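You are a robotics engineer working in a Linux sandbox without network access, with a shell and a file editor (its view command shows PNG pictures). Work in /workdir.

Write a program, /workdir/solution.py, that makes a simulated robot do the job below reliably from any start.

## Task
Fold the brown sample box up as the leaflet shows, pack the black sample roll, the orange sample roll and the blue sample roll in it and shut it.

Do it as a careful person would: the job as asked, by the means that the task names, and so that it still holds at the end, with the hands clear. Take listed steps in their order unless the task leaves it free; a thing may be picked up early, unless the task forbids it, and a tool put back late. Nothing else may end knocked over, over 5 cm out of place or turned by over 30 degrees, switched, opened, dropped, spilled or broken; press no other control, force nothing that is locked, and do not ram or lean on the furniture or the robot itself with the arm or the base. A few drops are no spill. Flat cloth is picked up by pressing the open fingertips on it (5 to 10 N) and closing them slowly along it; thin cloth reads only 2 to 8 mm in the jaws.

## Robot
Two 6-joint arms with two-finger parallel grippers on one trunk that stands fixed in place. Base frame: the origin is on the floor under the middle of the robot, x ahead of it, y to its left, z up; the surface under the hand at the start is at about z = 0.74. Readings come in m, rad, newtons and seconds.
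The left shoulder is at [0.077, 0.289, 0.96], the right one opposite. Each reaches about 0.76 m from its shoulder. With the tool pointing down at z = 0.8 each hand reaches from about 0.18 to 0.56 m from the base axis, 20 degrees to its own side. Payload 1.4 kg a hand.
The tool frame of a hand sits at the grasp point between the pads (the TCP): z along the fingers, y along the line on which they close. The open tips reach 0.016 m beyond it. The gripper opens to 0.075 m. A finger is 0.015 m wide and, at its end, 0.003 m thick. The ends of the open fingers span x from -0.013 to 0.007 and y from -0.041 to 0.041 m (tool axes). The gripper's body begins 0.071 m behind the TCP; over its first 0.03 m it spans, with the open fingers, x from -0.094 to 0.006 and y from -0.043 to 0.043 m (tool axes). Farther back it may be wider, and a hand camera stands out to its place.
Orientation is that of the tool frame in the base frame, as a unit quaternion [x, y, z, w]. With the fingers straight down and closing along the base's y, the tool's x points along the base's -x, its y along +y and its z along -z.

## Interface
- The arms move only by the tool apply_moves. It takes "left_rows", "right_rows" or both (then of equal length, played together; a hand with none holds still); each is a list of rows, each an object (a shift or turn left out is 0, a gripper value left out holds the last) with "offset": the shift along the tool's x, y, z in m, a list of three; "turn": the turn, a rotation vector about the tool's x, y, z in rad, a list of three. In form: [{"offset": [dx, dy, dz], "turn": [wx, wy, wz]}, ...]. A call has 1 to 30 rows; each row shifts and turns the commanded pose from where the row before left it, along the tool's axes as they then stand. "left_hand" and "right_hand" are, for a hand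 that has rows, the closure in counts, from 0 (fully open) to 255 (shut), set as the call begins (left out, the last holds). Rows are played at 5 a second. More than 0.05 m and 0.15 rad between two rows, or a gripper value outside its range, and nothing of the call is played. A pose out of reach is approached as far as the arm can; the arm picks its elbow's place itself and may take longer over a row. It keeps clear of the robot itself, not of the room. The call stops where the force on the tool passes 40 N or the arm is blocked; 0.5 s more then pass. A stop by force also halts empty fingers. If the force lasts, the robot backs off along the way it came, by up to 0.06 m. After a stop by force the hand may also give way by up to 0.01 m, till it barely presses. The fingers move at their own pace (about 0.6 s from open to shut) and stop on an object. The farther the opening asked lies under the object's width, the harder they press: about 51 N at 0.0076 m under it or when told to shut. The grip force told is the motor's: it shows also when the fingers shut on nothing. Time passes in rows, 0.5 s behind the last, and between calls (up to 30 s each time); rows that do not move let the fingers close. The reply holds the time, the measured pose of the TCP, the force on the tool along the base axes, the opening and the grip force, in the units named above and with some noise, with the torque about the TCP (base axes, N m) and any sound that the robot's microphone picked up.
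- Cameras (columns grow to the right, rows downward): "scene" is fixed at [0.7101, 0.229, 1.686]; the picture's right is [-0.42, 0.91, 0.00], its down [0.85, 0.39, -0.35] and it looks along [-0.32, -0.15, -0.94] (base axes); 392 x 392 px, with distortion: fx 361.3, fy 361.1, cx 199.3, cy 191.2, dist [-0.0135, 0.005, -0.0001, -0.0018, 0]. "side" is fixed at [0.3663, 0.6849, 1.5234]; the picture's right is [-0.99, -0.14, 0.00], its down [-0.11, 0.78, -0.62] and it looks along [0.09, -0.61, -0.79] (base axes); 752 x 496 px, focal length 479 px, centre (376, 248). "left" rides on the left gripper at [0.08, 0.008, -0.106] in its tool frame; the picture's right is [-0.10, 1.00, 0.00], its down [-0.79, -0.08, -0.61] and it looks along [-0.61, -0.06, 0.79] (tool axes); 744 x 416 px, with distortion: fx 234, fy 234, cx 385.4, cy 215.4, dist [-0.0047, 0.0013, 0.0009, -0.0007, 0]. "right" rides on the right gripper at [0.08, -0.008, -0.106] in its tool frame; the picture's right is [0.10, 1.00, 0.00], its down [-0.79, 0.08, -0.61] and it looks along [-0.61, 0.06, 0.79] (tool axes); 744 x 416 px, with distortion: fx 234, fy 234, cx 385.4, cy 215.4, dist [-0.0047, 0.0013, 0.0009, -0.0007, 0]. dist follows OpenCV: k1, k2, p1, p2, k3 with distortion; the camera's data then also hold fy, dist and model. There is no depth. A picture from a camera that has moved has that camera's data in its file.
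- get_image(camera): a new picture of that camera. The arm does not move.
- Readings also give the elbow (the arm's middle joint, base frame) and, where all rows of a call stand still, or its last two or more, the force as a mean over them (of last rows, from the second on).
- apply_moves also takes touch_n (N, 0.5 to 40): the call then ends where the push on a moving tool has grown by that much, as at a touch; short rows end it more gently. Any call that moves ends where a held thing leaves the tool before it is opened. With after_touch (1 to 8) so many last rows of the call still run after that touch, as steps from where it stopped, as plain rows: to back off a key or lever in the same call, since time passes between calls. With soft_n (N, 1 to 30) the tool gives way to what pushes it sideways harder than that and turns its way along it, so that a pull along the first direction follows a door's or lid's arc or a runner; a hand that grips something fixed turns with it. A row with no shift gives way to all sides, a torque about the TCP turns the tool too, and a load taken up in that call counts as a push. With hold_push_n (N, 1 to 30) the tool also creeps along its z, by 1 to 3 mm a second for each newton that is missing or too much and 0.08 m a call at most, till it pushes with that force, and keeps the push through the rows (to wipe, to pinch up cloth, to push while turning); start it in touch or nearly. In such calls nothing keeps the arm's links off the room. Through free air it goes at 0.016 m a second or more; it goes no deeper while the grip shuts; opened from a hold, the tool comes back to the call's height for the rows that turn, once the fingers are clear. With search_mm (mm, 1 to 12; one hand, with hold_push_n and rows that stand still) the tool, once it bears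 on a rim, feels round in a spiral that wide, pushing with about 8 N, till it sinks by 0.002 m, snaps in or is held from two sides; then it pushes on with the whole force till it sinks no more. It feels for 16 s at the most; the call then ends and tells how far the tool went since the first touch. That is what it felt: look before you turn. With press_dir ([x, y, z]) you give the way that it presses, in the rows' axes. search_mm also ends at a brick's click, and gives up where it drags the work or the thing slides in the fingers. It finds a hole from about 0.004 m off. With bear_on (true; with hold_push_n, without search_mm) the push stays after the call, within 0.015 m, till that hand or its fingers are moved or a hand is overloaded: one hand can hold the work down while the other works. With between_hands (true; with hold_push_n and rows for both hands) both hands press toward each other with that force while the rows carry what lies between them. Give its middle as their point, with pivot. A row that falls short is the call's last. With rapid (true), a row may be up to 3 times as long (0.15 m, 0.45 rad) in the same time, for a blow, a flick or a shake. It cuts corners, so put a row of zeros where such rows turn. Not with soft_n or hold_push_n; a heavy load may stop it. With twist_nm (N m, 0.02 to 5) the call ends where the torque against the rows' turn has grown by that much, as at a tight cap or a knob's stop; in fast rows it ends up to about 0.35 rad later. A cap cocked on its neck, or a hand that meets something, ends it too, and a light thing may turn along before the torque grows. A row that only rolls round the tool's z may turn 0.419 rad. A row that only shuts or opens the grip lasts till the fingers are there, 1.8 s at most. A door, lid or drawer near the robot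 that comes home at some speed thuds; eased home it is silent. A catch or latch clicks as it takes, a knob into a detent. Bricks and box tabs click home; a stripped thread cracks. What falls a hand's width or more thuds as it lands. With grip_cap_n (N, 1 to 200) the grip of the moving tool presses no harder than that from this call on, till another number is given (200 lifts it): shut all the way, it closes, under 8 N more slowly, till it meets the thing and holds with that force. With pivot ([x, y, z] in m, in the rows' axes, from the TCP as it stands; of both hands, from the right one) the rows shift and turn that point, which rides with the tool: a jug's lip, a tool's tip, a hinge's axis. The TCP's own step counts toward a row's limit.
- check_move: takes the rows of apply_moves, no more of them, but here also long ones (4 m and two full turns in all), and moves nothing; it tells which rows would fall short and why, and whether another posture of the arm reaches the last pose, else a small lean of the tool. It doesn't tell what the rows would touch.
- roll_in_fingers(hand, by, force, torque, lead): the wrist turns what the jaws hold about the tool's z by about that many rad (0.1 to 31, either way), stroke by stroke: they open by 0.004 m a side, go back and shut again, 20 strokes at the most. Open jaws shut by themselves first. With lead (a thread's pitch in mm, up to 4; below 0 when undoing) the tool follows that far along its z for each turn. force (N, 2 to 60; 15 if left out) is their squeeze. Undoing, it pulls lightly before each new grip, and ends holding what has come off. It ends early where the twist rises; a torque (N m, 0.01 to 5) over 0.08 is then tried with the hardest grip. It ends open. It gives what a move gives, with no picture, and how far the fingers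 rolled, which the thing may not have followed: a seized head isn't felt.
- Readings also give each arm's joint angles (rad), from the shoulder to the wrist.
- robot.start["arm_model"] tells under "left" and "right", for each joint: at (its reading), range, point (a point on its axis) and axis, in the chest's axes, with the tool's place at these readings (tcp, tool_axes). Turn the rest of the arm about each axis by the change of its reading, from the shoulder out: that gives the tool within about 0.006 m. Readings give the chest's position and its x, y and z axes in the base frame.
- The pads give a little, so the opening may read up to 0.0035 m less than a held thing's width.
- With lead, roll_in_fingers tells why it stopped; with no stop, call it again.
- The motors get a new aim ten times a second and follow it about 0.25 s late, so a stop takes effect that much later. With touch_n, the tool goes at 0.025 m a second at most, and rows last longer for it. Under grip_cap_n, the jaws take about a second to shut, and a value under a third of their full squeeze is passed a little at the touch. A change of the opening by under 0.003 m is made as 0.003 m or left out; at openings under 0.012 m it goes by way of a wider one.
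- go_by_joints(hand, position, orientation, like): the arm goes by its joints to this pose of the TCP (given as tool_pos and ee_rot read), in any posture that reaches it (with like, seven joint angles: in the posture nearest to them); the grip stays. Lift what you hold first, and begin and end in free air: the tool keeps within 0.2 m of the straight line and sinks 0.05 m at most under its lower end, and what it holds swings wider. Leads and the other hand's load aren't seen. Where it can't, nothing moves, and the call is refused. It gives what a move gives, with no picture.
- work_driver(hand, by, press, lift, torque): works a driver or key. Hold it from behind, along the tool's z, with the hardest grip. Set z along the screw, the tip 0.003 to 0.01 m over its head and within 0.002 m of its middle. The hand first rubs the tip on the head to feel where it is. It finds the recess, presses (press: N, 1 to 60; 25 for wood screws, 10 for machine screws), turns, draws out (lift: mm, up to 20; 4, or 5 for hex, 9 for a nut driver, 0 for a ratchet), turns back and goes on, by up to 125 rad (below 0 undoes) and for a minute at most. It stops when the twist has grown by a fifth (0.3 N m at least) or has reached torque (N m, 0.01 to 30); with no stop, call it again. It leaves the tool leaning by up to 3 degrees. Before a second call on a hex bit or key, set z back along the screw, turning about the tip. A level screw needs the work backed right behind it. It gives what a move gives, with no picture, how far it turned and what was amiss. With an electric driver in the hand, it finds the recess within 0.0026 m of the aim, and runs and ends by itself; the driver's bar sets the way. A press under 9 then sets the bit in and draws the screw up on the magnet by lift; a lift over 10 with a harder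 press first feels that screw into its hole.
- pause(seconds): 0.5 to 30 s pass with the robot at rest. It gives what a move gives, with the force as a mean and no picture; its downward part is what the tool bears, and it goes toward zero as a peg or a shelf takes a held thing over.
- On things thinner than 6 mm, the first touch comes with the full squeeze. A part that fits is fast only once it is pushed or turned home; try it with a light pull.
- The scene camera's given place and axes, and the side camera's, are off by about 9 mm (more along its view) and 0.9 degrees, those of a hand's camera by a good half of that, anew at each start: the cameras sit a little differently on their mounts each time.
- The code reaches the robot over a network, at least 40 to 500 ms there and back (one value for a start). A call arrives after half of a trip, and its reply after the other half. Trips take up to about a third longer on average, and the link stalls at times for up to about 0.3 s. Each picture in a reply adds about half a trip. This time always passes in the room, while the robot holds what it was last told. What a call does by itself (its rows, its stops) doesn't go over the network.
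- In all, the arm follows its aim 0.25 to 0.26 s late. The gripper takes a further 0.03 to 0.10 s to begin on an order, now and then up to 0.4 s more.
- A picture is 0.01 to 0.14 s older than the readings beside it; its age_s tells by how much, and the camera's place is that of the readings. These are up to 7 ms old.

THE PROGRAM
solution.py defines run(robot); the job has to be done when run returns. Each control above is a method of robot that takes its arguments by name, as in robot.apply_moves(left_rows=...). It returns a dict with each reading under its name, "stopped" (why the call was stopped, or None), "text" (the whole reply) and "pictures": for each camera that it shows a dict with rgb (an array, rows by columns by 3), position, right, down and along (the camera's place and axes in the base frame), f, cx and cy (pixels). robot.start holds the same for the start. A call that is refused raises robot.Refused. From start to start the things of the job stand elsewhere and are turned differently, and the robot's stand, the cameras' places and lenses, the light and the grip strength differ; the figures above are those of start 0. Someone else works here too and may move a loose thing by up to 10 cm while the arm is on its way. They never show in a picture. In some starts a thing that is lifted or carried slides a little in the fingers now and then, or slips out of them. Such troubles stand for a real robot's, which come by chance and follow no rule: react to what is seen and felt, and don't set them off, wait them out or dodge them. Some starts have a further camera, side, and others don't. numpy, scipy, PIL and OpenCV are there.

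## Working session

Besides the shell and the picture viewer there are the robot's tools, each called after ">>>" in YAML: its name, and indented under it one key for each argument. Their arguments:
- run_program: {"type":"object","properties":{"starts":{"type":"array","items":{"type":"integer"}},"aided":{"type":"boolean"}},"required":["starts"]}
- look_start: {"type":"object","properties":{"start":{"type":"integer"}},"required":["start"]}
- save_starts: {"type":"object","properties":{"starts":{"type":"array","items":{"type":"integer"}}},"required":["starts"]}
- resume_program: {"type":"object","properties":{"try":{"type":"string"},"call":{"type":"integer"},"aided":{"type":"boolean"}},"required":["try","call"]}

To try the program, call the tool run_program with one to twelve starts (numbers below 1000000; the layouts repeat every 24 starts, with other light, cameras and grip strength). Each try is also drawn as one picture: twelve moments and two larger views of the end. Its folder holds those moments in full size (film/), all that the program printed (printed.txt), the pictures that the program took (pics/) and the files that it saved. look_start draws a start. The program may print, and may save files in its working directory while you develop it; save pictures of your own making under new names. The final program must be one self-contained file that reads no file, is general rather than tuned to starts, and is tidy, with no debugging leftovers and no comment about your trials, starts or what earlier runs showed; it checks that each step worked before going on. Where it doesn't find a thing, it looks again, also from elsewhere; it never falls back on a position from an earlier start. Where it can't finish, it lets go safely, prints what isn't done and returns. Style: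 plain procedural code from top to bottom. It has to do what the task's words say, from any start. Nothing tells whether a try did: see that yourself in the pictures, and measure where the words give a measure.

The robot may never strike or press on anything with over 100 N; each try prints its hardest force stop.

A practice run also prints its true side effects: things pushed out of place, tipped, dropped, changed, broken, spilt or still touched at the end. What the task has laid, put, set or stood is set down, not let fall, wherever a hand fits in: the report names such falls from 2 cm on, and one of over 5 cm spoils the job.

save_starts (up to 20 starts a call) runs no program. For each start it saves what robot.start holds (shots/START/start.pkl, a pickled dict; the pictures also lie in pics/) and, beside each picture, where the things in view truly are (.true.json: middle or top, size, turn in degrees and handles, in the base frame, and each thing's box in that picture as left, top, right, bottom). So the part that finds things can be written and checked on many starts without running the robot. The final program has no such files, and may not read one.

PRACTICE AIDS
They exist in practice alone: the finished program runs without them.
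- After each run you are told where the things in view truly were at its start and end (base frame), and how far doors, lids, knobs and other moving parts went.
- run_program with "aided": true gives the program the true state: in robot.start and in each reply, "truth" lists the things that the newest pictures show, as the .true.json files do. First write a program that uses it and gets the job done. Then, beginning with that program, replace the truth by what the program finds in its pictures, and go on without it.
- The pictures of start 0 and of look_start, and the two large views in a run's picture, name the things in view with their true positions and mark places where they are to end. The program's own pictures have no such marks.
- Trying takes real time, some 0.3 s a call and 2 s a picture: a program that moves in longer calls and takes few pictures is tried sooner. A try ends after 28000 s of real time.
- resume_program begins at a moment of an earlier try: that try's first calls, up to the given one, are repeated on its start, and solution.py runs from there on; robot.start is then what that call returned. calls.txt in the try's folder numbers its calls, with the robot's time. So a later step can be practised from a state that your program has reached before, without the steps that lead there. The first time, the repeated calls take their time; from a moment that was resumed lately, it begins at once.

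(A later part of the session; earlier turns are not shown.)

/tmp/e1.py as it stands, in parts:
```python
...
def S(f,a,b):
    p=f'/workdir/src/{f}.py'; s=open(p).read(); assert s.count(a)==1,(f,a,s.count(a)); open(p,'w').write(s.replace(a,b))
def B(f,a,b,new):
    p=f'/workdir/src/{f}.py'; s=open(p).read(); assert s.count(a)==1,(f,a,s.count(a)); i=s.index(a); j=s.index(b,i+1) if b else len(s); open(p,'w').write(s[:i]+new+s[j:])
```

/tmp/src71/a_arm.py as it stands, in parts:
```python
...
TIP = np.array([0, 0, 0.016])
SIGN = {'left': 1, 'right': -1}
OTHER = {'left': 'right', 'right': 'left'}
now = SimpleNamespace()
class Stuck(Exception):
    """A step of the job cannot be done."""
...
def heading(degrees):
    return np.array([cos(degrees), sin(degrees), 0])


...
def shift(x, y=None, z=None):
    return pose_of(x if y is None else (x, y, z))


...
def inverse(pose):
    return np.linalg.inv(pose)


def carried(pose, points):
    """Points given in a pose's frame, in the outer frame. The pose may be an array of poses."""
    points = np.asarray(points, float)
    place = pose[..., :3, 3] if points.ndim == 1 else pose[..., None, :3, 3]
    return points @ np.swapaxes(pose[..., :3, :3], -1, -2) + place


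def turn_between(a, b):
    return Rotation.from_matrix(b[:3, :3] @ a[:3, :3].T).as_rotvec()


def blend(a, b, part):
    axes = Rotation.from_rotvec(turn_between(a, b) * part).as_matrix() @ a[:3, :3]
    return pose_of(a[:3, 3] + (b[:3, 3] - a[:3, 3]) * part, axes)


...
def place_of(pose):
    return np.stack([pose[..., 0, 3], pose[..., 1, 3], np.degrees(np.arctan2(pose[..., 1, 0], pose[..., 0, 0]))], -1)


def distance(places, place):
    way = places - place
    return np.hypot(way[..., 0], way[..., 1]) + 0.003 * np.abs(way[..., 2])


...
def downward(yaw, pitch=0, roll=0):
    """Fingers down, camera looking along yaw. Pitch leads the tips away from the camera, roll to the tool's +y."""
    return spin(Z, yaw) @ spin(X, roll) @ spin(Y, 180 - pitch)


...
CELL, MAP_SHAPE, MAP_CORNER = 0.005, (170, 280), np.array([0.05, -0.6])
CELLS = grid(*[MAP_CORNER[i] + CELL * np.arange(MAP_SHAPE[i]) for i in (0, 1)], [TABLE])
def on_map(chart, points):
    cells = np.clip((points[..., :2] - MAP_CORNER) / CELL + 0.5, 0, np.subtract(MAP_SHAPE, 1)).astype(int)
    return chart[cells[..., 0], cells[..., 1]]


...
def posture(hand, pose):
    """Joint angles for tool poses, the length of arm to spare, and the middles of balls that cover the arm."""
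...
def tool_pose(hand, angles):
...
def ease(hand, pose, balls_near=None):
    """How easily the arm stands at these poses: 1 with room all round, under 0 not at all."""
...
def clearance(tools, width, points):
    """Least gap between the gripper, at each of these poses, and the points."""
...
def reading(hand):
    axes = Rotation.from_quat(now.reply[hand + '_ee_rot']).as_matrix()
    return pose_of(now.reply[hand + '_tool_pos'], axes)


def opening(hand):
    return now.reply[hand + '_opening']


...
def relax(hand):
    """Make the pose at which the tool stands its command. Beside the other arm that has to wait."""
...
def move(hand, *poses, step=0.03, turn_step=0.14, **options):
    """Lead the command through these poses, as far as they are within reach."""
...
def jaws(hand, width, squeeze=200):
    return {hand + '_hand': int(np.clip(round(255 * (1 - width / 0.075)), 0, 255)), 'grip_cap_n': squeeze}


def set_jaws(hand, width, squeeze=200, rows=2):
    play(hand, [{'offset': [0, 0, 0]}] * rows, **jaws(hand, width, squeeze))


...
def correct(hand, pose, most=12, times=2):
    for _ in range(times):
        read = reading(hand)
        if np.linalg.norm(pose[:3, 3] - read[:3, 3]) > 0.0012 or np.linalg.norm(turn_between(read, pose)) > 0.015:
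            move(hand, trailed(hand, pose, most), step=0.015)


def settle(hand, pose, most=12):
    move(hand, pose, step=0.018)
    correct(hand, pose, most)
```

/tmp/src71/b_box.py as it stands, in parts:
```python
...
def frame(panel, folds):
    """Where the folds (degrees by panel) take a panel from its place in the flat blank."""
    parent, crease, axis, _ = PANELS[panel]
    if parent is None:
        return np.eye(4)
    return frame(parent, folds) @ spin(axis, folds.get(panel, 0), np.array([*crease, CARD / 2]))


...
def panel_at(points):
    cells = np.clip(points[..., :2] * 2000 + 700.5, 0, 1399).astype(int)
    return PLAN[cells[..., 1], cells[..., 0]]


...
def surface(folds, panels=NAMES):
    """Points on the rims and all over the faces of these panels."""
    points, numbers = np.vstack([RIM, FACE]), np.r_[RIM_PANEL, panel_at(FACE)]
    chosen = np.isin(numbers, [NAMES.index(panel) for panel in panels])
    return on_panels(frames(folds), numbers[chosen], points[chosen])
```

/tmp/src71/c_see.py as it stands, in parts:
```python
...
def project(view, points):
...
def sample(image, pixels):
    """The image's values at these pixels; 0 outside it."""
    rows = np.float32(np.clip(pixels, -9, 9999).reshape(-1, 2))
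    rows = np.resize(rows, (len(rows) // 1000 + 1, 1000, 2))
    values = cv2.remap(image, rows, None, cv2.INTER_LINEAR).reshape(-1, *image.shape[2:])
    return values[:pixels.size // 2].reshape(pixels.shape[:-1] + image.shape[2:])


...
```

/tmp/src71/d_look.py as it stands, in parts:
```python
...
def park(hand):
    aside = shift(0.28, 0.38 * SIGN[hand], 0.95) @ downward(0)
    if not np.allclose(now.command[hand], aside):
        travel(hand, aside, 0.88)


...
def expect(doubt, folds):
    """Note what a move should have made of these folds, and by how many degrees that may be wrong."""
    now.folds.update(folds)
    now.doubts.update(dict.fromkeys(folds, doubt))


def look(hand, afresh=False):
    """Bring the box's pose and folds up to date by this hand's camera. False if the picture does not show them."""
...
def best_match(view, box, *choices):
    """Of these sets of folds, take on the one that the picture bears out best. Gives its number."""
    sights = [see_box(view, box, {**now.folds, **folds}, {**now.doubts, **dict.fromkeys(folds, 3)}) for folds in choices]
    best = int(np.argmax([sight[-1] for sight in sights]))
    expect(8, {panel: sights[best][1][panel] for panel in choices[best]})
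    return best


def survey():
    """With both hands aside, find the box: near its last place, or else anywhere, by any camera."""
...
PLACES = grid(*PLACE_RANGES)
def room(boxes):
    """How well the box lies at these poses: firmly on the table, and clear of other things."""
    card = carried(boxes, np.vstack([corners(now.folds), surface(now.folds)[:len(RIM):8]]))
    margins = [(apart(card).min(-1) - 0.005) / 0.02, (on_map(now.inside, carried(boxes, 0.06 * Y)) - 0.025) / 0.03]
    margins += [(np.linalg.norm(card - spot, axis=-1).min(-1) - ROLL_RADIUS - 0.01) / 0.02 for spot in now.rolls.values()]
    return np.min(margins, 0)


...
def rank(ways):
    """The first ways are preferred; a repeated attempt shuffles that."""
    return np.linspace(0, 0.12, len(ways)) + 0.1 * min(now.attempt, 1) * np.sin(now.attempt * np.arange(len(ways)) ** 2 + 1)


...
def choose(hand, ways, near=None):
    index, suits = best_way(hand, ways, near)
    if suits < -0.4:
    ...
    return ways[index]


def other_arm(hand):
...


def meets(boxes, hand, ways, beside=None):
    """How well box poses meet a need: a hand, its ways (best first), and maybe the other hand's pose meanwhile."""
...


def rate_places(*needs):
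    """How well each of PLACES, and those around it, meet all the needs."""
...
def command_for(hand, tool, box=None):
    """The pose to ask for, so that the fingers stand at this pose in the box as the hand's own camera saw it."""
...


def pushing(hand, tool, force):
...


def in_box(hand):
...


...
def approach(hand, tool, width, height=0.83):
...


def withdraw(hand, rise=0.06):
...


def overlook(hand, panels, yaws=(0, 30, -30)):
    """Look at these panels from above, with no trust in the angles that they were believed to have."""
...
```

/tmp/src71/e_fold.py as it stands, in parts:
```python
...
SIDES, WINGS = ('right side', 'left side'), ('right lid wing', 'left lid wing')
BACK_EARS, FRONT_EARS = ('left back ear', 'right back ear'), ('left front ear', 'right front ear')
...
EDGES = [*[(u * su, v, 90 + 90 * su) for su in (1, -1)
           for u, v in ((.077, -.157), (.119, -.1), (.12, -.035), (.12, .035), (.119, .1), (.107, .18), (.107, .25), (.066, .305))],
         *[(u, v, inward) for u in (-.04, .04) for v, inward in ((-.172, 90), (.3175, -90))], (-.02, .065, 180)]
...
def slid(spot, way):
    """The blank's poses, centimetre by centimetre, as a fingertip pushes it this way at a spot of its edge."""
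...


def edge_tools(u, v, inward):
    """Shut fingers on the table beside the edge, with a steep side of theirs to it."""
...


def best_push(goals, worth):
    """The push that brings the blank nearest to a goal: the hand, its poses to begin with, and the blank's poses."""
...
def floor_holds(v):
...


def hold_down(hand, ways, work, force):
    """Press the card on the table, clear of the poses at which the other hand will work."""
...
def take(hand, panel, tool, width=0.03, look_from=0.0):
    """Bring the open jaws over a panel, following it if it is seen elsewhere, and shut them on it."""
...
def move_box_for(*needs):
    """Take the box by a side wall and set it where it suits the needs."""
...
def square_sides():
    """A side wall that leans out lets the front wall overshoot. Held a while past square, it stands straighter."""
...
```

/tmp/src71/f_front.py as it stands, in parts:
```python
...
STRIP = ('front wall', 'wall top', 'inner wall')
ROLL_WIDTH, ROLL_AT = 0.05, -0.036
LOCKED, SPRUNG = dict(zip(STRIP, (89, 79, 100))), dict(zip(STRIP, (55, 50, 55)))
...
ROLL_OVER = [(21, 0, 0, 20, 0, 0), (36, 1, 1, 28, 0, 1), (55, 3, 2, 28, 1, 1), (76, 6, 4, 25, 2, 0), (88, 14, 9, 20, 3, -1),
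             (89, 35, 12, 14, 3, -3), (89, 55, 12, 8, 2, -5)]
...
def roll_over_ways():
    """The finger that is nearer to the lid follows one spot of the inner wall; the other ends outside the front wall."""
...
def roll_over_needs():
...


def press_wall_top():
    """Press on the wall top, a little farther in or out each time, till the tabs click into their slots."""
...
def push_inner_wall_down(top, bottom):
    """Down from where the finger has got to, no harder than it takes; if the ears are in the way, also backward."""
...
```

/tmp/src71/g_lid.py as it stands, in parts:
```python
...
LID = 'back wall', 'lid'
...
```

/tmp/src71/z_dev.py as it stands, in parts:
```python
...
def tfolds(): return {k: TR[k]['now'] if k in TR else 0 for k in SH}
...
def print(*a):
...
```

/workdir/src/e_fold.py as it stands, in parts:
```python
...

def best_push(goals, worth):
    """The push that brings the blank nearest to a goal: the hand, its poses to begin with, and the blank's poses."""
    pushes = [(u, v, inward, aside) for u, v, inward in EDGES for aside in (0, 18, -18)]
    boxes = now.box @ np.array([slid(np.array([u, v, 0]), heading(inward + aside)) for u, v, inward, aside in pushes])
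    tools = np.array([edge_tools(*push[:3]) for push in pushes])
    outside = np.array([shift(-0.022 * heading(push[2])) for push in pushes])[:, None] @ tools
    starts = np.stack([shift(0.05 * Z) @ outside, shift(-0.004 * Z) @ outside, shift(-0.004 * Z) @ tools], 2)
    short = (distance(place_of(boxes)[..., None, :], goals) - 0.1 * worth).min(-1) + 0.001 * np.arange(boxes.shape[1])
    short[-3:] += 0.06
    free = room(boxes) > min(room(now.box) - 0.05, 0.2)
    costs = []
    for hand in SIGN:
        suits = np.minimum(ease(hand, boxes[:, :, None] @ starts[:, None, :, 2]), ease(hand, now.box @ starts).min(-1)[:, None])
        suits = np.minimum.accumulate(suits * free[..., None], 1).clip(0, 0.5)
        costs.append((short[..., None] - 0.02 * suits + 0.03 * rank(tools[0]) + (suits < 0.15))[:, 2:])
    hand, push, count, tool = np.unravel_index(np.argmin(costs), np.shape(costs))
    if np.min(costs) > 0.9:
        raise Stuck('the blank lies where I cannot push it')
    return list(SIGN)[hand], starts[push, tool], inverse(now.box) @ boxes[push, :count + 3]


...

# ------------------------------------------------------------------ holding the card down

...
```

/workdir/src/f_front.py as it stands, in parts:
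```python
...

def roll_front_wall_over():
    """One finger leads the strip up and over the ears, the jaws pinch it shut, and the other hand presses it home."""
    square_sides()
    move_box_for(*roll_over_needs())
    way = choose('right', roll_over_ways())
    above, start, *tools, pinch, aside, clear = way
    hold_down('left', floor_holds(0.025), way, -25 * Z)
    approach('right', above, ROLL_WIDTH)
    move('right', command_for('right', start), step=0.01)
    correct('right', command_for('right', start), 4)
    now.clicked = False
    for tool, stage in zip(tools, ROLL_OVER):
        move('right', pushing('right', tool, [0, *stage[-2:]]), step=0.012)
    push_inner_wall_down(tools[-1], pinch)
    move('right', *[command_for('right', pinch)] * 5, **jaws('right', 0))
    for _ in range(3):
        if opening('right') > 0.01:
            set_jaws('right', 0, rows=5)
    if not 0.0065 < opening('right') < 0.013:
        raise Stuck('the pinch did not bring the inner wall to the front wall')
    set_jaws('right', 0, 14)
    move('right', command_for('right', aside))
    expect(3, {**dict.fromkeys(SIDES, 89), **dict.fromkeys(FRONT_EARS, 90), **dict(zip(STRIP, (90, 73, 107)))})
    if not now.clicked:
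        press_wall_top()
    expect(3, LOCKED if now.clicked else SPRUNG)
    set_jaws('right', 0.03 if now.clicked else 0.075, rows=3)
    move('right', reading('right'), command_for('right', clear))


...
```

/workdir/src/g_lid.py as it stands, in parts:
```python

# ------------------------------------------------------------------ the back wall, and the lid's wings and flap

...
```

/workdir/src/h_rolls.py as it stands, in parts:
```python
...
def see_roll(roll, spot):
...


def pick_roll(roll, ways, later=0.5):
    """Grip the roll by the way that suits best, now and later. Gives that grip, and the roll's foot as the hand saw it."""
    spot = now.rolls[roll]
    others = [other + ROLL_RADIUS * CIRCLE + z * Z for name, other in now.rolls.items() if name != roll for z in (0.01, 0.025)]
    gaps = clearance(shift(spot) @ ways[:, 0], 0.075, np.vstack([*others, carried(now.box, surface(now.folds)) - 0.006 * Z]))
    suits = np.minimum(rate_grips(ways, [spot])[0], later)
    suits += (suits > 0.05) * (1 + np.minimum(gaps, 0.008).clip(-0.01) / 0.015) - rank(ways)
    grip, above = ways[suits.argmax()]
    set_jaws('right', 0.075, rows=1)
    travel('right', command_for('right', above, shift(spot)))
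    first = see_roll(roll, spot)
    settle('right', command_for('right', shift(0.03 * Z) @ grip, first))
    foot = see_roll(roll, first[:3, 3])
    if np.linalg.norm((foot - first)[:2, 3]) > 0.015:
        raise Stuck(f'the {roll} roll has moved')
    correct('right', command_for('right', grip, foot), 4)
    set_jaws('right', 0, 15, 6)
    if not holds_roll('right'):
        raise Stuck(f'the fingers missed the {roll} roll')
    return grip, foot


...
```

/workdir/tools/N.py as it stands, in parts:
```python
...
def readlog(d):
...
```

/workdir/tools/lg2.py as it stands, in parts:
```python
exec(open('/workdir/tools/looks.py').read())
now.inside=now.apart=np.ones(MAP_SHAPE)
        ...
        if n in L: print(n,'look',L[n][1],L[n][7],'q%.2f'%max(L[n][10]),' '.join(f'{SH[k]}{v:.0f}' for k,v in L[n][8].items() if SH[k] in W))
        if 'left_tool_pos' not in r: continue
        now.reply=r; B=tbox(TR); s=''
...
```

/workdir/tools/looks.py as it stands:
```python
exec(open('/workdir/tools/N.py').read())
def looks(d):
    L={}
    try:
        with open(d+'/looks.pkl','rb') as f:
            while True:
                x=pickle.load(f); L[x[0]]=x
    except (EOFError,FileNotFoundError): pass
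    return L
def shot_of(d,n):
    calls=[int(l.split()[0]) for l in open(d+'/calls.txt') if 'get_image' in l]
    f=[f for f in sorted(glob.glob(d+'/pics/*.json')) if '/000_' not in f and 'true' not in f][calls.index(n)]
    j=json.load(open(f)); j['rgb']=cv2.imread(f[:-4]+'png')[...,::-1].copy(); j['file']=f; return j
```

```bash
cd /workdir && cat > /tmp/w2.py <<'EOF'
exec(open('/workdir/tools/looks.py').read())
i=lambda v:str(np.round(v).astype(int).tolist()).replace(' ','')
now.inside=now.apart=np.ones(MAP_SHAPE)
for d in sorted(glob.glob('/workdir/runs/071_*')):
    out=open(d+'/out.txt').read().split('\n')
    takes=[(int(l.split()[0]),l.split()[3]) for l in out if ' take RW' in l or ' take LW' in l]
    if not takes: continue
    L=looks(d); log=readlog(d); now.seen={}; now.slant={}; s=''
    for n,name,r,c,TR in log:
        if n in L and L[n][7]: h=L[n][1]; now.seen[h]=L[n][9]; now.slant[h]=L[n][11][h]; Fs=L[n][8]
        if 'left_tool_pos' not in r: continue
        now.reply=r
        for t,w in takes:
            wing={'RW':WINGS[0],'LW':WINGS[1]}[w]
            if n==t:
                G=inverse(frame(wing,Fs))@in_box('left'); su=1 if w=='RW' else -1
                s+=f"\n   {w} tip{i(carried(G,TIP)*1000*[su,1,1])} slant{np.degrees(np.arctan2(-su*G[0,2],-G[1,2])):.0f} camin{int(G[0,0]*su<0)}"; cur=(t,wing)
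            if n>t and n<t+7 and name=='pause':
                F=tfolds(TR); T=in_box('left'); lid=frame('lid',F)
                ang=np.degrees(np.arccos(abs(T[:3,1]@lid[:3,2])))
                lag=np.degrees(np.linalg.norm(turn_between(reading('left'),c['left'])))
                s+=f" -> {F[wing]:.0f} tool{180-ang:.0f} lag{lag:.0f} F{i(r['left_contact_force'])} M{np.linalg.norm(r['left_moment']):.2f} w{opening('left')*1000:.1f}"
    print(d[-7:],s)
EOF
python3 /tmp/w2.py
```

```text
start50 
   RW tip[93,256,-1] slant10 camin1 -> 146 tool149 lag7 F[3,2,0] M1.05 w2.7
   LW tip[95,256,5] slant35 camin0 -> 100 tool100 lag2 F[-1,1,0] M0.33 w2.0
   LW tip[92,256,2] slant18 camin1 -> 146 tool149 lag8 F[-4,1,1] M1.25 w2.5
start51 
   RW tip[93,257,1] slant10 camin1 -> 145 tool150 lag8 F[3,1,-1] M1.03 w3.6
   LW tip[94,255,3] slant35 camin0 -> 100 tool101 lag1 F[0,0,0] M0.09 w2.2
   LW tip[91,255,1] slant19 camin1 -> 143 tool150 lag9 F[-4,0,0] M1.46 w3.4
start53 
   RW tip[94,256,2] slant20 camin1 -> 147 tool149 lag11 F[3,3,-4] M1.12 w2.3
   LW tip[94,256,3] slant35 camin0 -> 102 tool100 lag8 F[-1,7,4] M0.89 w2.3
   LW tip[92,256,4] slant20 camin1 -> 146 tool149 lag5 F[-6,1,9] M1.06 w2.3
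start55 
   RW tip[94,256,0] slant10 camin1 -> 145 tool150 lag11 F[4,2,-2] M1.34 w3.8
   LW tip[93,257,2] slant35 camin0 -> 101 tool100 lag1 F[-2,3,4] M0.28 w2.2
   LW tip[92,256,3] slant19 camin1 -> 146 tool149 lag8 F[-5,0,1] M1.22 w2.4
start56 
   RW tip[93,256,-2] slant10 camin1 -> 146 tool147 lag7 F[2,1,-2] M0.80 w2.3
   LW tip[94,257,1] slant35 camin0 -> 100 tool100 lag4 F[1,2,1] M0.37 w2.0
   LW tip[92,256,4] slant20 camin1 -> 149 tool151 lag1 F[-2,3,6] M0.37 w2.0
start58 
   RW tip[92,256,-3] slant10 camin1 -> 140 tool147 lag13 F[6,3,-2] M1.77 w4.8
   LW tip[94,257,0] slant34 camin0 -> 100 tool100 lag1 F[-3,5,7] M0.31 w2.2
   LW tip[90,257,3] slant19 camin1 -> 146 tool149 lag9 F[-5,-1,3] M1.35 w2.9
start59 
   RW tip[92,255,2] slant10 camin1 -> 145 tool150 lag8 F[2,0,-1] M1.20 w3.5
   LW tip[95,255,2] slant34 camin0 -> 99 tool100 lag6 F[-3,-1,-2] M0.39 w2.1
   LW tip[93,256,3] slant20 camin1 -> 146 tool149 lag6 F[-3,0,0] M0.88 w2.1
start64 
   RW tip[94,256,1] slant10 camin1 -> 146 tool150 lag7 F[2,0,1] M1.05 w3.5
   LW tip[94,255,7] slant35 camin0 -> 99 tool100 lag3 F[0,-1,-1] M0.43 w2.0
   LW tip[91,257,3] slant19 camin1 -> 144 tool149 lag8 F[-2,1,0] M1.16 w2.2
start69 
   RW tip[93,257,-1] slant10 camin1 -> 146 tool150 lag7 F[1,1,2] M1.06 w2.6
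   LW tip[95,255,3] slant35 camin0 -> 100 tool100 lag2 F[0,0,-1] M0.31 w2.2
   LW tip[90,256,1] slant19 camin1 -> 132 tool152 lag11 F[-5,-2,2] M1.55 w8.3
   LW tip[93,256,3] slant10 camin1 -> 145 tool151 lag12 F[-5,0,0] M1.57 w3.8
start71 
   RW tip[92,257,0] slant10 camin1 -> 143 tool150 lag12 F[3,2,3] M1.32 w3.7
   LW tip[94,257,1] slant35 camin0 -> 101 tool99 lag9 F[-1,2,0] M0.94 w2.2
   LW tip[90,256,2] slant19 camin1 -> 139 tool152 lag12 F[-5,-2,0] M1.75 w5.6
   LW tip[91,256,4] slant10 camin1 -> 144 tool151 lag13 F[-6,0,-2] M1.94 w4.3
```

```bash
cd /workdir && sed -n '/== 7/,/== 11/p' runs/071_start53/out.txt | cut -c1-170; for s in 51 55; do sed -n '/== 14/,$p' runs/071_start$s/out.txt | cut -c1-170; done
```

```text
327 t598 == 7 roll the inner wall over a0 cpu35: LS90 RS90 LFE90 RFE90 LBE89 RBE89 FW89 WT79 IW99 BW0/4 LID0/-4 FL-0?/-3 LW14?/9 box[417,115,18] e[0,7,2]
336 t613  take floor  box[416,114,19] e[7,10,-7] tip[0,-83,17] w8.7 F[1,0,1]
348 t629  take FL LID1/-4 FL10/-2 LW14/9 box[419,104,18] tilt26 e[6,12,-6] tip[-1,298,0] w2.3 F[0,1,0]
354 t667  overbend BW66/2 LID4/-4 FL-8/-2 LW14/9 box[414,129,18] tilt5 e[9,-5,-6] tip[1,192,190] w2.3 F[4,0,1]
357 t670  let_go BW34/31 LID-1 FL0 box[414,129,18] tilt4 e[11,-17,2] tip[-16,200,231] w25.1 F[-1,-1,-2]
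360 t674  overlook BW30 box[413,129,18] tilt4 e[8,-4,2] tip[-1,77,138] w74.9 F[-1,1,0]
To raise the back wall did not work at once.
363 t681  carry_for  box[411,118,13] e[4,12,-8] tip[3,-84,18] w8.7 F[3,3,2]
368 t689   LOOK True q[0.36, 0.33, 0.49, 0.6, 0.59] FL0/-6 box[409,110,11] tilt28 e[7,12,-6] tip[-2,311,130] w39.9 F[1,1,1]
372 t693   LOOK False q[0.7] FL0/-6 LW14/9 box[409,110,11] tilt28 e[7,12,-6] tip[-16,289,128] w39.9 F[-3,-1,-3]
Trouble when trying to raise the back wall: the fingers shut on nothing
379 t702  let_all_go BW27/34 FL-0/-6 box[410,109,11] e[6,13,-6]
382 t709  survey FL-0/-6 LW14/9 box[410,109,11] e[15,-7,0]
385 t717  overlook  box[410,109,11] e[8,15,1] tip[-59,34,141] w74.9 F[-1,1,0]
396 t734  take floor FL-0/-5 box[410,108,11] e[8,6,-7] tip[-29,-84,17] w8.7 F[0,0,1]
408 t750  take FL FL13/-1 box[412,98,10] tilt26 e[7,8,-6] tip[0,274,102] w2.3 F[1,1,1]
416 t792  overbend WT86/79 IW95/100 BW65/30 LID3/-3 FL-6/-1 box[402,118,11] e[16,-4,-7] tip[-1,189,194] w2.3 F[-2,-1,2]
419 t794  let_go WT86/79 IW94/100 BW45/39 FL-0 box[402,118,11] e[10,-11,2] tip[-25,196,222] w25.1 F[1,-1,-2]
422 t799  overlook WT86/79 IW94/100 box[402,118,11] e[11,12,2] tip[-86,18,185] w74.9 F[-1,2,0]
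422 t799 == 8 raise the back wall a2 cpu50: LS90 RS90 LFE90 RFE90 LBE90 RBE90 FW89 WT86/79 IW94/100 BW42 LID-0?/-3 LW14/10 box[402,118,11] e[11,12,2]
425 t807  carry_for WT86/79 IW94/100 BW36/44 box[408,70,42] e[7,10,-7] tip[-31,-83,18] w8.7 F[4,1,-1]
435 t822  take RW WT86/79 IW94/100 BW42 RW9/-0 box[405,68,42] e[3,-8,1] tip[94,211,116] w2.3 F[1,1,1]
440 t861  overbend WT87/79 IW94/100 BW54/43 RW88/-0 box[403,67,41] e[5,-7,2] tip[84,189,143] w2.3 F[1,-2,0]
443 t864  let_go WT87/79 IW94/100 BW44/48 box[403,67,41] e[8,5,3] tip[74,192,186] w25.1 F[-1,1,-2]
446 t871  overlook WT87/79 IW94/100 box[403,67,41] e[7,10,3] tip[-8,87,191] w74.9 F[-1,3,0]
449 t880  carry_for WT87/79 IW94/100 box[430,79,-7] e[10,1,-8] tip[-30,-82,20] w8.7 F[0,-2,0]
460 t894  take LW WT87/79 IW94/100 LW23/13 box[430,78,-7] e[12,-3,0] tip[-93,207,121] w2.3 F[1,1,0]
465 t902  overbend WT87/79 IW93/100 BW51/45 LW60/13 box[435,74,-9] e[7,1,2] tip[-79,193,139] w2.3 F[5,1,-1]
468 t904  let_go WT87/79 IW93/100 BW45/41 LW56/60 box[435,74,-9] e[9,5,2] tip[-104,189,183] w25.1 F[-1,-1,-1]
471 t910  overlook WT87/79 IW93/100 box[435,74,-9] e[5,7,2] tip[-39,88,198] w74.9 F[-2,1,-1]
474 t918  carry_for WT87/79 IW93/100 BW37/41 box[444,72,22] e[9,8,-7] tip[-30,-84,19] w8.7 F[-1,-1,0]
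485 t932  take LW WT87/79 IW94/100 BW41 LW68/59 box[440,71,22] e[2,10,2] tip[-82,205,124] w1.9 F[0,0,1]
490 t971  overbend WT87/79 IW93/100 BW47/42 LID4/-1 LW90/59 box[440,71,22] e[2,10,2] tip[-77,186,146] w1.9 F[1,0,3]
493 t973  let_go WT87/79 IW93/100 LID-0/-3 box[440,71,22] e[4,15,2] tip[-77,196,177] w25.1 F[0,0,-2]
496 t981  overlook WT87/79 IW93/100 box[440,71,22] e[5,10,3] tip[2,93,196] w74.5 F[-1,0,-1]
498 t983  overlook WT87/79 IW93/100 box[440,71,22] e[5,8,2] tip[1,90,195] w74.5 F[-1,0,0]
498 t983 == 9 fold the lid's wings in a0 cpu72: LS90 RS90 LFE90 RFE90 LBE90? RBE90? FW90 WT87/79 IW93/100 BW44 LID-0/-3 LW87 RW88/90 box[440,71,22] e[5,8,2]
501 t994  carry_for WT87/79 IW93/100 box[443,72,17] e[10,8,-7] tip[-31,-84,13] w8.7 F[-4,-3,0]
512 t1006  take FL WT87/79 IW93/100 FL16/2 box[443,72,17] e[14,0,3] tip[0,239,148] w2.3 F[0,0,2]
517 t1044  overbend WT87/79 IW93/100 FL80/2 box[443,67,17] e[14,5,3] tip[1,237,155] w2.3 F[3,-2,2]
520 t1047  let_go WT88/79 IW93/100 box[443,68,17] e[11,11,2] tip[-23,203,170] w25.1 F[1,0,-2]
523 t1053  overlook WT88/79 IW93/100 FL80/85 box[443,68,17] e[6,8,3] tip[6,141,194] w74.9 F[0,-1,0]
525 t1056  overlook WT88/79 IW93/100 box[443,68,17] e[7,9,3] tip[-2,138,194] w74.9 F[1,-1,-1]
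To fold the lid's flap in did not work at once.
535 t1071  take FL WT88/79 IW93/100 FL96/82 box[443,68,17] e[11,8,1] tip[0,230,140] w1.9 F[1,-1,0]
540 t1077  overbend WT87/79 IW93/100 FL76/82 box[441,78,17] e[13,-2,1] tip[0,239,147] w1.9 F[0,-1,1]
543 t1080  let_go WT87/79 IW93/100 box[441,78,17] e[13,7,1] tip[-24,210,174] w25.1 F[0,2,-2]
546 t1085  overlook WT87/79 IW93/100 box[440,78,17] e[9,9,2] tip[-20,124,191] w74.9 F[0,0,0]
546 t1085 == 10 fold the lid's flap in a1 cpu84: LS90 RS90/91 LFE90 RFE90 LBE90? RBE90? FW89 WT87/79 IW93/100 BW42/40 FL76 LW87 RW88 box[440,78,17] e[9,9,2]
549 t1091  carry_for WT87/79 IW93/100 box[391,1,13] e[12,4,-8] tip[-30,-82,15] w8.7 F[-2,-1,1]
562 t1111  push_lid WT88/79 IW93/100 BW91/39 LID30/2 box[390,-1,13] e[-20,-2,-4] tip[1,26,142] w0.0 F[0,2,2]
564 t1147  leave_lid WT88/79 IW93/100 BW46/39 LID14/2 box[390,-2,13] e[-20,-1,-4]
567 t1151  overlook WT88/79 IW93/100 box[390,-2,13] e[11,20,2] tip[-78,71,232] w74.9 F[2,-2,2]
567 t1151 == 11 stand the lid up a0 cpu89: LS90 RS90/91 LFE90 RFE90 LBE90 RBE90? FW89 WT88/79 IW93/100 BW45 LID14 FL76 LW87 RW88? box[390,-2,13] e[11,20,2]
641 t1375 == 14 pack the blue roll a0 cpu75: LS90 RS90?/92 LFE90/91 RFE90?/91 LBE89 RBE90?/91 FW89/87 WT80/78 IW98/100 BW45 LID10 FL78 LW85 RW87 box[397,6,4] e[3,5,2]
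658 t1402  push_lid BW91/47 LID62/10 box[398,0,4] e[-1,13,-1] tip[0,-22,97] w0.0 F[-5,3,2]
667 t1413  lower_lid LID77/65 box[398,0,4] e[-2,2,2] tip[0,-31,71] w0.0 F[1,0,2]
674 t1422  lower_lid LID78/65 FL88/77 box[397,8,4] e[-1,-6,2] tip[0,-32,70] w0.0 F[-2,5,10]
682 t1431  lower_lid LID90/65 FL90/77 box[397,14,5] e[-1,-12,1] tip[1,-33,51] w0.0 F[0,1,2]
683 t1433  tuck_flap LID90/65 FL90/77 box[397,14,5] e[-1,-12,1] tip[1,-33,51] w0.0 F[0,0,2]
686 t1437  lower_lid LID92/65 FL89/77 box[405,8,2] e[-9,-6,4] tip[7,-41,44] w0.0 F[-1,2,6]
690 t1477  press_lid_home LID92/65 FL89/77 box[405,7,2] e[-9,-5,4]
691 t1482  leave_lid LID92/65 FL89/77 box[405,7,2] e[-9,-5,4]
698 t1496  overlook FL89/77 box[405,7,2] e[-3,-1,0] tip[-7,22,124] w75.0 F[-2,1,-1]
To shut the lid did not work at once.
711 t1519  push_lid FL89/102 box[405,7,2] e[1,-2,-1] tip[-1,-22,96] w0.0 F[0,1,2]
721 t1532  lower_lid FL89/100 box[405,7,2] e[-6,3,3] tip[0,-31,73] w0.0 F[0,-1,2]
728 t1541  lower_lid FL89/100 box[405,7,2] e[-6,3,3] tip[1,-35,54] w0.0 F[-1,1,2]
729 t1543  tuck_flap FL89/100 box[405,7,2] e[-6,3,3] tip[1,-35,54] w0.0 F[0,1,1]
731 t1545  lower_lid FL89/100 box[405,7,2] e[-6,3,3] tip[3,-36,37] w0.0 F[-3,1,2]
735 t1587  press_lid_home LID93/87 FL88/100 box[405,7,2] e[-6,3,3]
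736 t1589  leave_lid LID93/87 FL88/100 box[405,7,2] e[-6,3,3]
743 t1607  overlook FL88/100 box[405,7,2] e[-3,-3,0] tip[-4,34,122] w75.0 F[-3,1,-1]
743 t1607 == 15 shut the lid a1 cpu88: LS90/92 RS90/92 LFE90?/92 RFE90?/91 LBE90 RBE90/91 FW89 WT80/78 IW98/100 BW90 LID93/88 FL88 LW87/82 RW87 box[405,7,2] e[-3,-3,0]
END step 15 t1614 LS90/92 RS90?/92 LFE90/92 RFE90/91 LBE90 RBE90/91 FW89 WT80/78 IW98/100 BW90 LID93/88 FL88 LW87/82 RW87?
609 t1198 == 14 pack the blue roll a1 cpu77: LS90 RS90?/93 LFE90 RFE90 LBE90 RBE90? FW89 WT79 IW100 BW46 LID12 FL80 LW88/86 RW87/89 box[401,-7,3] e[0,11,3]
626 t1221  push_lid BW91/47 LID57/11 box[401,-14,4] e[-20,14,0] tip[0,-20,99] w0.0 F[-3,4,2]
636 t1231  lower_lid LID72/61 box[401,-14,4] e[-4,5,2] tip[1,-30,74] w0.0 F[0,1,2]
644 t1239  lower_lid LID79/61 FL107/79 box[402,-13,5] e[-5,4,1] tip[2,-32,61] w0.0 F[-3,6,10]
651 t1246  lower_lid LID80/61 FL115/79 box[400,-9,5] e[-3,0,1] tip[-1,-30,62] w0.0 F[-4,5,10]
658 t1253  lower_lid LID82/61 FL116/79 box[398,-5,7] e[-1,-4,-1] tip[-3,-28,62] w0.0 F[-4,5,10]
660 t1256  tuck_flap BW87 LID83/61 FL88/79 box[397,-3,7] e[0,-6,-1] tip[-3,-26,64] w0.0 F[0,1,0]
661 t1262  leave_lid BW55/87 LID50/61 FL80 box[397,-3,7] e[0,-6,-1]
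668 t1274  overlook  box[397,-3,7] e[2,-6,-1] tip[-53,59,224] w74.9 F[1,-1,2]
To shut the lid did not work at once.
672 t1284  overlook  box[397,-3,7] e[0,12,2] tip[-54,-47,221] w74.9 F[1,1,0]
  see_roll 675 blue [358,-14,735] e [10,15,-8]
  see_roll 679 blue [355,-14,741] e [7,15,-2]
682 t1297  pick_roll blue BW50 box[397,-4,7] e[0,13,2] tip[-45,-16,5] w51.4 F[-1,0,2]
689 t1305  set_roll_down  box[396,-3,7] e[1,12,2]
689 t1305  clear_walls  box[396,-3,7] e[1,12,2]
703 t1324  push_lid BW84/49 LID72/50 box[396,-3,7] e[-1,-1,-1] tip[-1,-23,94] w0.0 F[1,1,1]
712 t1333  lower_lid LID80/72 box[396,-3,7] e[-6,4,2] tip[0,-28,74] w0.0 F[0,2,2]
720 t1341  lower_lid LID89/72 FL98/81 box[396,1,7] e[-6,0,2] tip[1,-31,55] w0.0 F[1,1,3]
721 t1342  tuck_flap LID89/72 FL88/81 box[396,2,7] e[-6,-1,2] tip[1,-31,55] w0.0 F[-1,1,1]
723 t1344  lower_lid LID95/72 box[396,2,7] e[-6,-1,2] tip[1,-33,39] w0.0 F[1,1,2]
726 t1383  press_lid_home LID95/72 box[396,2,7] e[-6,-1,2]
727 t1386  leave_lid LID95/72 box[396,2,7] e[-6,-1,2]
734 t1399  overlook LID95/88 box[396,2,7] e[0,-1,-1] tip[-7,30,121] w74.9 F[-5,6,-1]
734 t1399 == 15 shut the lid a1 cpu87: LS90 RS90/94 LFE90? RFE90? LBE89/91 RBE89/91 FW89? WT79 IW100 BW87/90 LID95/88 FL84/88 LW87/90 RW87/89 box[396,2,7] e[0,-1,-1]
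END step 15 t1405 LS90 RS90?/94 LFE90 RFE90 LBE89/91 RBE89/91 FW89 WT79 IW100 BW87/90 LID95?/88 FL84/88 LW87/90 RW87?/89
```

```bash
cd /workdir && cat > /tmp/ls.py <<'EOF'
exec(open('/workdir/tools/looks.py').read())
for d in sorted(glob.glob('/workdir/runs/071_*')):
    out=open(d+'/out.txt').read().split('\n'); L=looks(d)
    for k,l in enumerate(out):
        if ' overlook' in l and 'leave_lid' in out[k-1] and 'press_lid_home' in out[k-2]:
            n=int(l.split()[0]); e=L[n]; F=tfolds(e[5]); b=pickle.loads(e[3])['folds']
            print(d[-7:],n,'true BW%.1f LID%.1f'%(F['back wall'],F['lid']),'before %.0f %.0f'%(b['back wall'],b['lid']),'seen %.1f %.1f sum %.1f'%(e[8]['back wall'],e[8]['lid'],e[8]['back wall']+e[8]['lid']),np.round(e[10],2))
EOF
python3 /tmp/ls.py; cat tools/relook.py
```

```text
start50 658 true BW89.9 LID92.4 before 88 90 seen 89.8 87.0 sum 176.8 [0.93]
start51 698 true BW90.6 LID91.8 before 90 92 seen 92.7 91.5 sum 184.2 [0.92]
start51 743 true BW89.7 LID92.6 before 88 90 seen 90.4 87.9 sum 178.3 [0.93]
start53 706 true BW86.6 LID92.9 before 85 90 seen 94.9 82.3 sum 177.2 [0.86]
start55 734 true BW87.2 LID95.1 before 86 89 seen 90.2 88.5 sum 178.7 [0.94]
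start56 638 true BW89.5 LID92.8 before 88 90 seen 89.1 88.9 sum 178.0 [0.94]
start59 675 true BW86.5 LID92.2 before 88 91 seen 86.9 91.5 sum 178.3 [0.95]
start64 635 true BW86.6 LID92.5 before 89 92 seen 89.1 88.5 sum 177.6 [0.96]
start69 642 true BW87.0 LID92.5 before 86 89 seen 87.6 91.3 sum 178.9 [0.95]
start71 868 true BW53.6 LID55.9 before 52 57 seen 57.7 55.1 sum 112.8 [0.76 0.75 0.75 0.69 0.76]
exec(open('/workdir/tools/looks.py').read())
I=[]
for a in sys.argv[1:]:
    r,s,n=a.split(':'); d=f'/workdir/runs/{int(r):03d}_start'+s; n=int(n); x=looks(d)[n]; h=x[1]
    now.slant={h:np.zeros(3) for h in SIGN}; now.scene_fix=np.eye(4); vars(now).update(pickle.loads(x[3])); now.reply=x[4]; j=shot_of(d,n)
    now.robot=SimpleNamespace(get_image=lambda camera:{'pictures':{camera:j}}); f=lambda F:' '.join(f'{SH[k]}{v:.0f}' for k,v in F.items() if abs(v)>2)
    print(a,h,'prior',f(now.folds),'doubts',f({k:v for k,v in now.doubts.items() if v>4})); ok=look(h,x[2]); print(ok,'seen',f(now.folds),'| true',f(tfolds(x[5])),'slant',np.degrees(now.slant[h]))
    im=j['rgb'][...,::-1].copy(); e=edges_in(now.view,now.seen[h]@frames(now.folds)); print(agreement(now.view,now.seen[h]@frames(now.folds)),agreement(now.view,now.seen[h]@frames(tfolds(x[5]))))
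    for p,k in zip(e.pixels,e.kinds): cv2.circle(im,tuple(np.int32(p).tolist()),1,[(0,0,255),(255,0,0),(0,255,255)][k],-1)
    I.append(im)
tile(I,2 if len(I)>1 else 1)
```

```bash
cd /workdir && cat /tmp/e1.py && cat > /tmp/ed.py <<'EOF'
exec(open('/tmp/e1.py').read())
S(A,"(on_map(now.inside, tip) - 0.012) / 0.02, 1)]","(on_map(now.inside, tip) - 0.02) / 0.02, 1)]")
S(D,"carried(boxes, 0.06 * Y)) - 0.025) / 0.03]","carried(boxes, 0.06 * Y)) - 0.035) / 0.03]")
S(D,'''    """Chart how far each spot lies inside the table's edge, and from whatever stands on it but the box and the rolls."""
    bare = np.any([sample(view.mat * view.clear, project(view, CELLS)).reshape(MAP_SHAPE) > 0.5 for view in views], 0)
''','''    """Chart how far each spot lies inside the table's edge, and from whatever stands on it but the box and the rolls."""
    def green(view, depth):
        return sample(view.mat * view.clear, project(view, CELLS - depth * Z)).reshape(MAP_SHAPE) > 0.5

    # The table's front face is as green as its top, so a spot counts only if the one under it looks green too.
    bare = np.any([green(view, 0) & green(view, 0.03) for view in views], 0)
''')
B(D,"def travel(","def park(",'''def free_way(hand, goal, height, wide):
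    """Up, over by the joints and down: the way that leaves most room, and keeps wide of the other arm."""
    start = now.command[hand]
    others = other_arm(hand) + [0, 0, 0, wide]
    card = carried(now.box, surface(now.folds)[::2])

    def raised(pose, to):
        poses = np.array([shift(Z * rise) @ pose for rise in np.linspace(0, max(to - pose[2, 3], 0), 8)])
        return poses[max(np.cumprod(ease(hand, poses) > min(0.1, ease(hand, pose) - 0.01)).sum() - 1, 0)]

    def by_joints(a, b):
        a, b = posture(hand, a)[0], posture(hand, b)[0]
        return [tool_pose(hand, each) for each in np.linspace(a, b, int(np.abs(b - a).max() / 0.12) + 2)]

    def worth(way):
        way = np.array([start, *way, goal])
        gaps = clearance(np.concatenate([way, [blend(a, b, 0.5) for a, b in zip(way, way[1:])]]), opening(hand), card)
        lowest = carried(way[1:-1], TIP)[:, 2].min()
        return (min(ease(hand, way[1:-1], others).min(), 0.4, (lowest - height + 0.06) / 0.05)
                - 10 * (0.03 - gaps).clip(0).sum() - 0.003 * len(way))

    ways = []
    for rise in (0, 0.05, 0.11, 0.17):
        first, last = raised(start, height + rise), raised(goal, height + rise)
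        ways.append(by_joints(first, last))
        for aside in (0.15, 0.3, 0.42):
            hub = posture(hand, shift(0.34, aside * SIGN[hand], max(0.92, height + rise)) @ downward(0))[0]
            hub[5] = (posture(hand, first)[0][5] + posture(hand, last)[0][5]) / 2
            ways.append(by_joints(first, tool_pose(hand, hub)) + by_joints(tool_pose(hand, hub), last))
    return max(ways, key=worth)


def travel(hand, goal, height=0.83):
    for wide, near_enough in ((0.015, 0.025), (0.035, 0.03)):
        move(hand, *free_way(hand, goal, height, wide), goal, step=0.045)
        if hand not in now.astray and np.linalg.norm(reading(hand)[:3, 3] - goal[:3, 3]) < near_enough:
            return
        relax(hand)
    raise Stuck(f'the {hand} hand did not get where it was sent')


''')
EOF
grep -n "astray" src/*.py
```

```text
exec(open('/workdir/tools/ed.py').read())
A,C,D,Ef,F,G,H,I,Zd=['a_arm','c_see','d_look','e_fold','f_front','g_lid','h_rolls','i_run','z_dev']
def S(f,a,b):
    p=f'/workdir/src/{f}.py'; s=open(p).read(); assert s.count(a)==1,(f,a,s.count(a)); open(p,'w').write(s.replace(a,b))
def B(f,a,b,new):
    p=f'/workdir/src/{f}.py'; s=open(p).read(); assert s.count(a)==1,(f,a,s.count(a)); i=s.index(a); j=s.index(b,i+1) if b else len(s); open(p,'w').write(s[:i]+new+s[j:])
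src/a_arm.py:257:        now.astray.discard(hand)
src/a_arm.py:259:        now.astray.add(hand)
src/a_arm.py:267:        now.command, now.astray = {each: reading(each) for each in SIGN}, set()
src/d_look.py:35:    if hand in now.astray or np.linalg.norm(reading(hand)[:3, 3] - goal[:3, 3]) > 0.025:
src/i_run.py:11:    now.command, now.astray = {hand: reading(hand) for hand in SIGN}, set()
src/z_dev.py:81:    n, st, tr, DEV.first = pickle.loads(base64.b64decode(STATE)); now.scene_fix = np.eye(4); now.astray = set(); now.slant = {h: np.zeros(3) for h in SIGN}; vars(now).update(st); TR.update(tr); DEV.told = tfolds()
```

```bash
cd /workdir && cat >> /tmp/ed.py <<'EOF'
B(Ef,"def best_push(","# ------------------------------------------------------------------ holding the card down",'''def best_push(goals, worth, misses):
    """The push that brings the blank nearest to a goal: its edge, the hand, its first poses, and the blank's poses."""
    pushes = [(u, v, inward, aside) for u, v, inward in EDGES for aside in (0, 18, -18)]
    boxes = now.box @ np.array([slid(np.array([u, v, 0]), heading(inward + aside)) for u, v, inward, aside in pushes])
    tools = np.array([edge_tools(*push[:3]) for push in pushes])
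    outside = np.array([shift(-0.022 * heading(push[2])) for push in pushes])[:, None] @ tools
    starts = np.stack([shift(0.05 * Z) @ outside, shift(-0.004 * Z) @ outside, shift(-0.004 * Z) @ tools], 2)
    short = (distance(place_of(boxes)[..., None, :], goals) - 0.1 * worth).min(-1) + 0.001 * np.arange(boxes.shape[1])
    short += 0.04 * np.repeat(misses, 3)[:, None]
    short[-3:] += 0.06
    free = room(boxes) > min(room(now.box) - 0.05, 0.2)
    costs = []
    for hand in SIGN:
        suits = np.minimum(ease(hand, boxes[:, :, None] @ starts[:, None, :, 2]), ease(hand, now.box @ starts).min(-1)[:, None])
        suits = np.minimum.accumulate(suits * free[..., None], 1).clip(0, 0.5)
        costs.append((short[..., None] - 0.02 * suits + 0.03 * rank(tools[0]) + (suits < 0.15))[:, 2:])
    hand, push, count, tool = np.unravel_index(np.argmin(costs), np.shape(costs))
    if np.min(costs) > 0.9:
        raise Stuck('the blank lies where I cannot push it')
    return push // 3, list(SIGN)[hand], starts[push, tool], inverse(now.box) @ boxes[push, :count + 3]


def drag_tips(hand, tools, press):
    """Lead the fingertips along the table, and make up for what friction holds them back."""
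    move(hand, *[pushing(hand, tool, -press * Z) for tool in tools], step=0.012)
    for _ in range(3):
        short = (carried(command_for(hand, tools[-1]), TIP) - carried(reading(hand), TIP)) * [1, 1, 0]
        if np.linalg.norm(short) > 0.004:
            move(hand, shift(short) @ now.command[hand], step=0.012)


def push_blank(hand, starts, slides):
    """Bring the fingertips up against the edge, then push. Whether the blank went along."""
    above, outside, tool = starts
    park(OTHER[hand])
    approach(hand, above, 0)
    settle(hand, command_for(hand, shift(0.016 * Z) @ outside), 4)
    look(hand)
    press = 10 if panel_at(carried(outside, TIP)) < 255 else 4
    drag_tips(hand, [outside, tool], press)
    drag_tips(hand, slides @ tool, press)
    before, aim = place_of(now.box), place_of(now.box @ slides[-1])
    now.box, now.seen[hand] = now.box @ slides[-1], now.seen[hand] @ slides[-1]
    withdraw(hand, 0.07)
    if not look(hand, afresh=True):
        survey()
    return distance(place_of(now.box), aim) < 0.7 * distance(before, aim)


def slide_blank_for(*needs):
    """Push the flat blank by its edges till it lies in the middle between the arms, where it suits the needs."""
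    def central(places):
        return np.minimum((0.15 - places[..., 1]) / 0.1, (48 - places[..., 2]) / 30)

    worth = np.minimum(rate_places(*needs), central(PLACES))
    goals, misses = worth > 0.6 * worth.max(), np.zeros(len(EDGES))
    if not goals.any():
        raise Stuck('the table has no room to fold the blank')
    for pushes in range(10):
        here = min(room(now.box), central(place_of(now.box)), *[meets(now.box, *need) for need in needs])
        if here > min(0.25, 0.6 * worth.max()) - 0.02 * pushes:
            return
        edge, *push = best_push(PLACES[goals], worth[goals], misses)
        misses[edge] += not push_blank(*push)
    raise Stuck('the blank does not slide to where I can fold it')


''')
S(H,'''    first = see_roll(roll, spot)
    settle('right', command_for('right', shift(0.03 * Z) @ grip, first))
    foot = see_roll(roll, first[:3, 3])
    if np.linalg.norm((foot - first)[:2, 3]) > 0.015:
        raise Stuck(f'the {roll} roll has moved')
''','''    foot = see_roll(roll, spot)
    for _ in range(3):
        settle('right', command_for('right', shift(0.03 * Z) @ grip, foot))
        before, foot = foot, see_roll(roll, foot[:3, 3])
        if np.linalg.norm((foot - before)[:2, 3]) < 0.012:
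            break
''')
B(F,"def roll_front_wall_over(","# ------------------------------------------------------------------ the back wall",'''def lead_strip_over(way):
    """While the left hand holds the floor down, one right finger leads the strip up, over the ears and down."""
    above, start, *tools, pinch, _, _ = way
    hold_down('left', floor_holds(0.025), way, -25 * Z)
    approach('right', above, ROLL_WIDTH)
    move('right', command_for('right', start), step=0.01)
    correct('right', command_for('right', start), 4)
    for tool, stage in zip(tools, ROLL_OVER):
        move('right', pushing('right', tool, [0, *stage[-2:]]), step=0.012)
    push_inner_wall_down(tools[-1], pinch)


def roll_front_wall_over():
    """Lead the strip over unless it is there already, pinch it shut, and press it home with the other hand."""
    square_sides()
    move_box_for(*roll_over_needs())
    way = choose('right', roll_over_ways())
    pinch, aside, clear = way[-3:]
    now.clicked = False
    if now.folds['inner wall'] < 90:
        lead_strip_over(way)
    else:
        park('left')
        take('right', 'floor', shift(0.006 * Z) @ pinch, 0.044)
    move('right', *[command_for('right', pinch)] * 5, **jaws('right', 0))
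    for _ in range(3):
        if opening('right') > 0.01:
            set_jaws('right', 0, rows=5)
    if not 0.0065 < opening('right') < 0.013:
        raise Stuck('the pinch did not bring the inner wall to the front wall')
    set_jaws('right', 0, 14)
    move('right', command_for('right', aside))
    expect(3, {**dict.fromkeys(SIDES, 89), **dict.fromkeys(FRONT_EARS, 90), **dict(zip(STRIP, (90, 73, 107)))})
    if not now.clicked:
        press_wall_top()
    expect(3, LOCKED if now.clicked else SPRUNG)
    set_jaws('right', 0.03 if now.clicked else 0.075, rows=3)
    move('right', reading('right'), command_for('right', clear))


def front_wall_holds():
    """The wall can also stand with its tabs just short of their slots, so the click counts too."""
    overlook('left', STRIP[:1])
    if now.clicked and now.folds['front wall'] > 75 or best_match(now.view, now.seen['left'], SPRUNG, LOCKED):
        expect(1, {**dict.fromkeys(SIDES, 89), **dict.fromkeys(FRONT_EARS, 90), **LOCKED})
        return now.clicked
    return False


''') if False else None
EOF
grep -n "back wall, and the lid" src/*.py
```

```text
src/g_lid.py:3:# ------------------------------------------------------------------ the back wall, and the lid's wings and flap
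```

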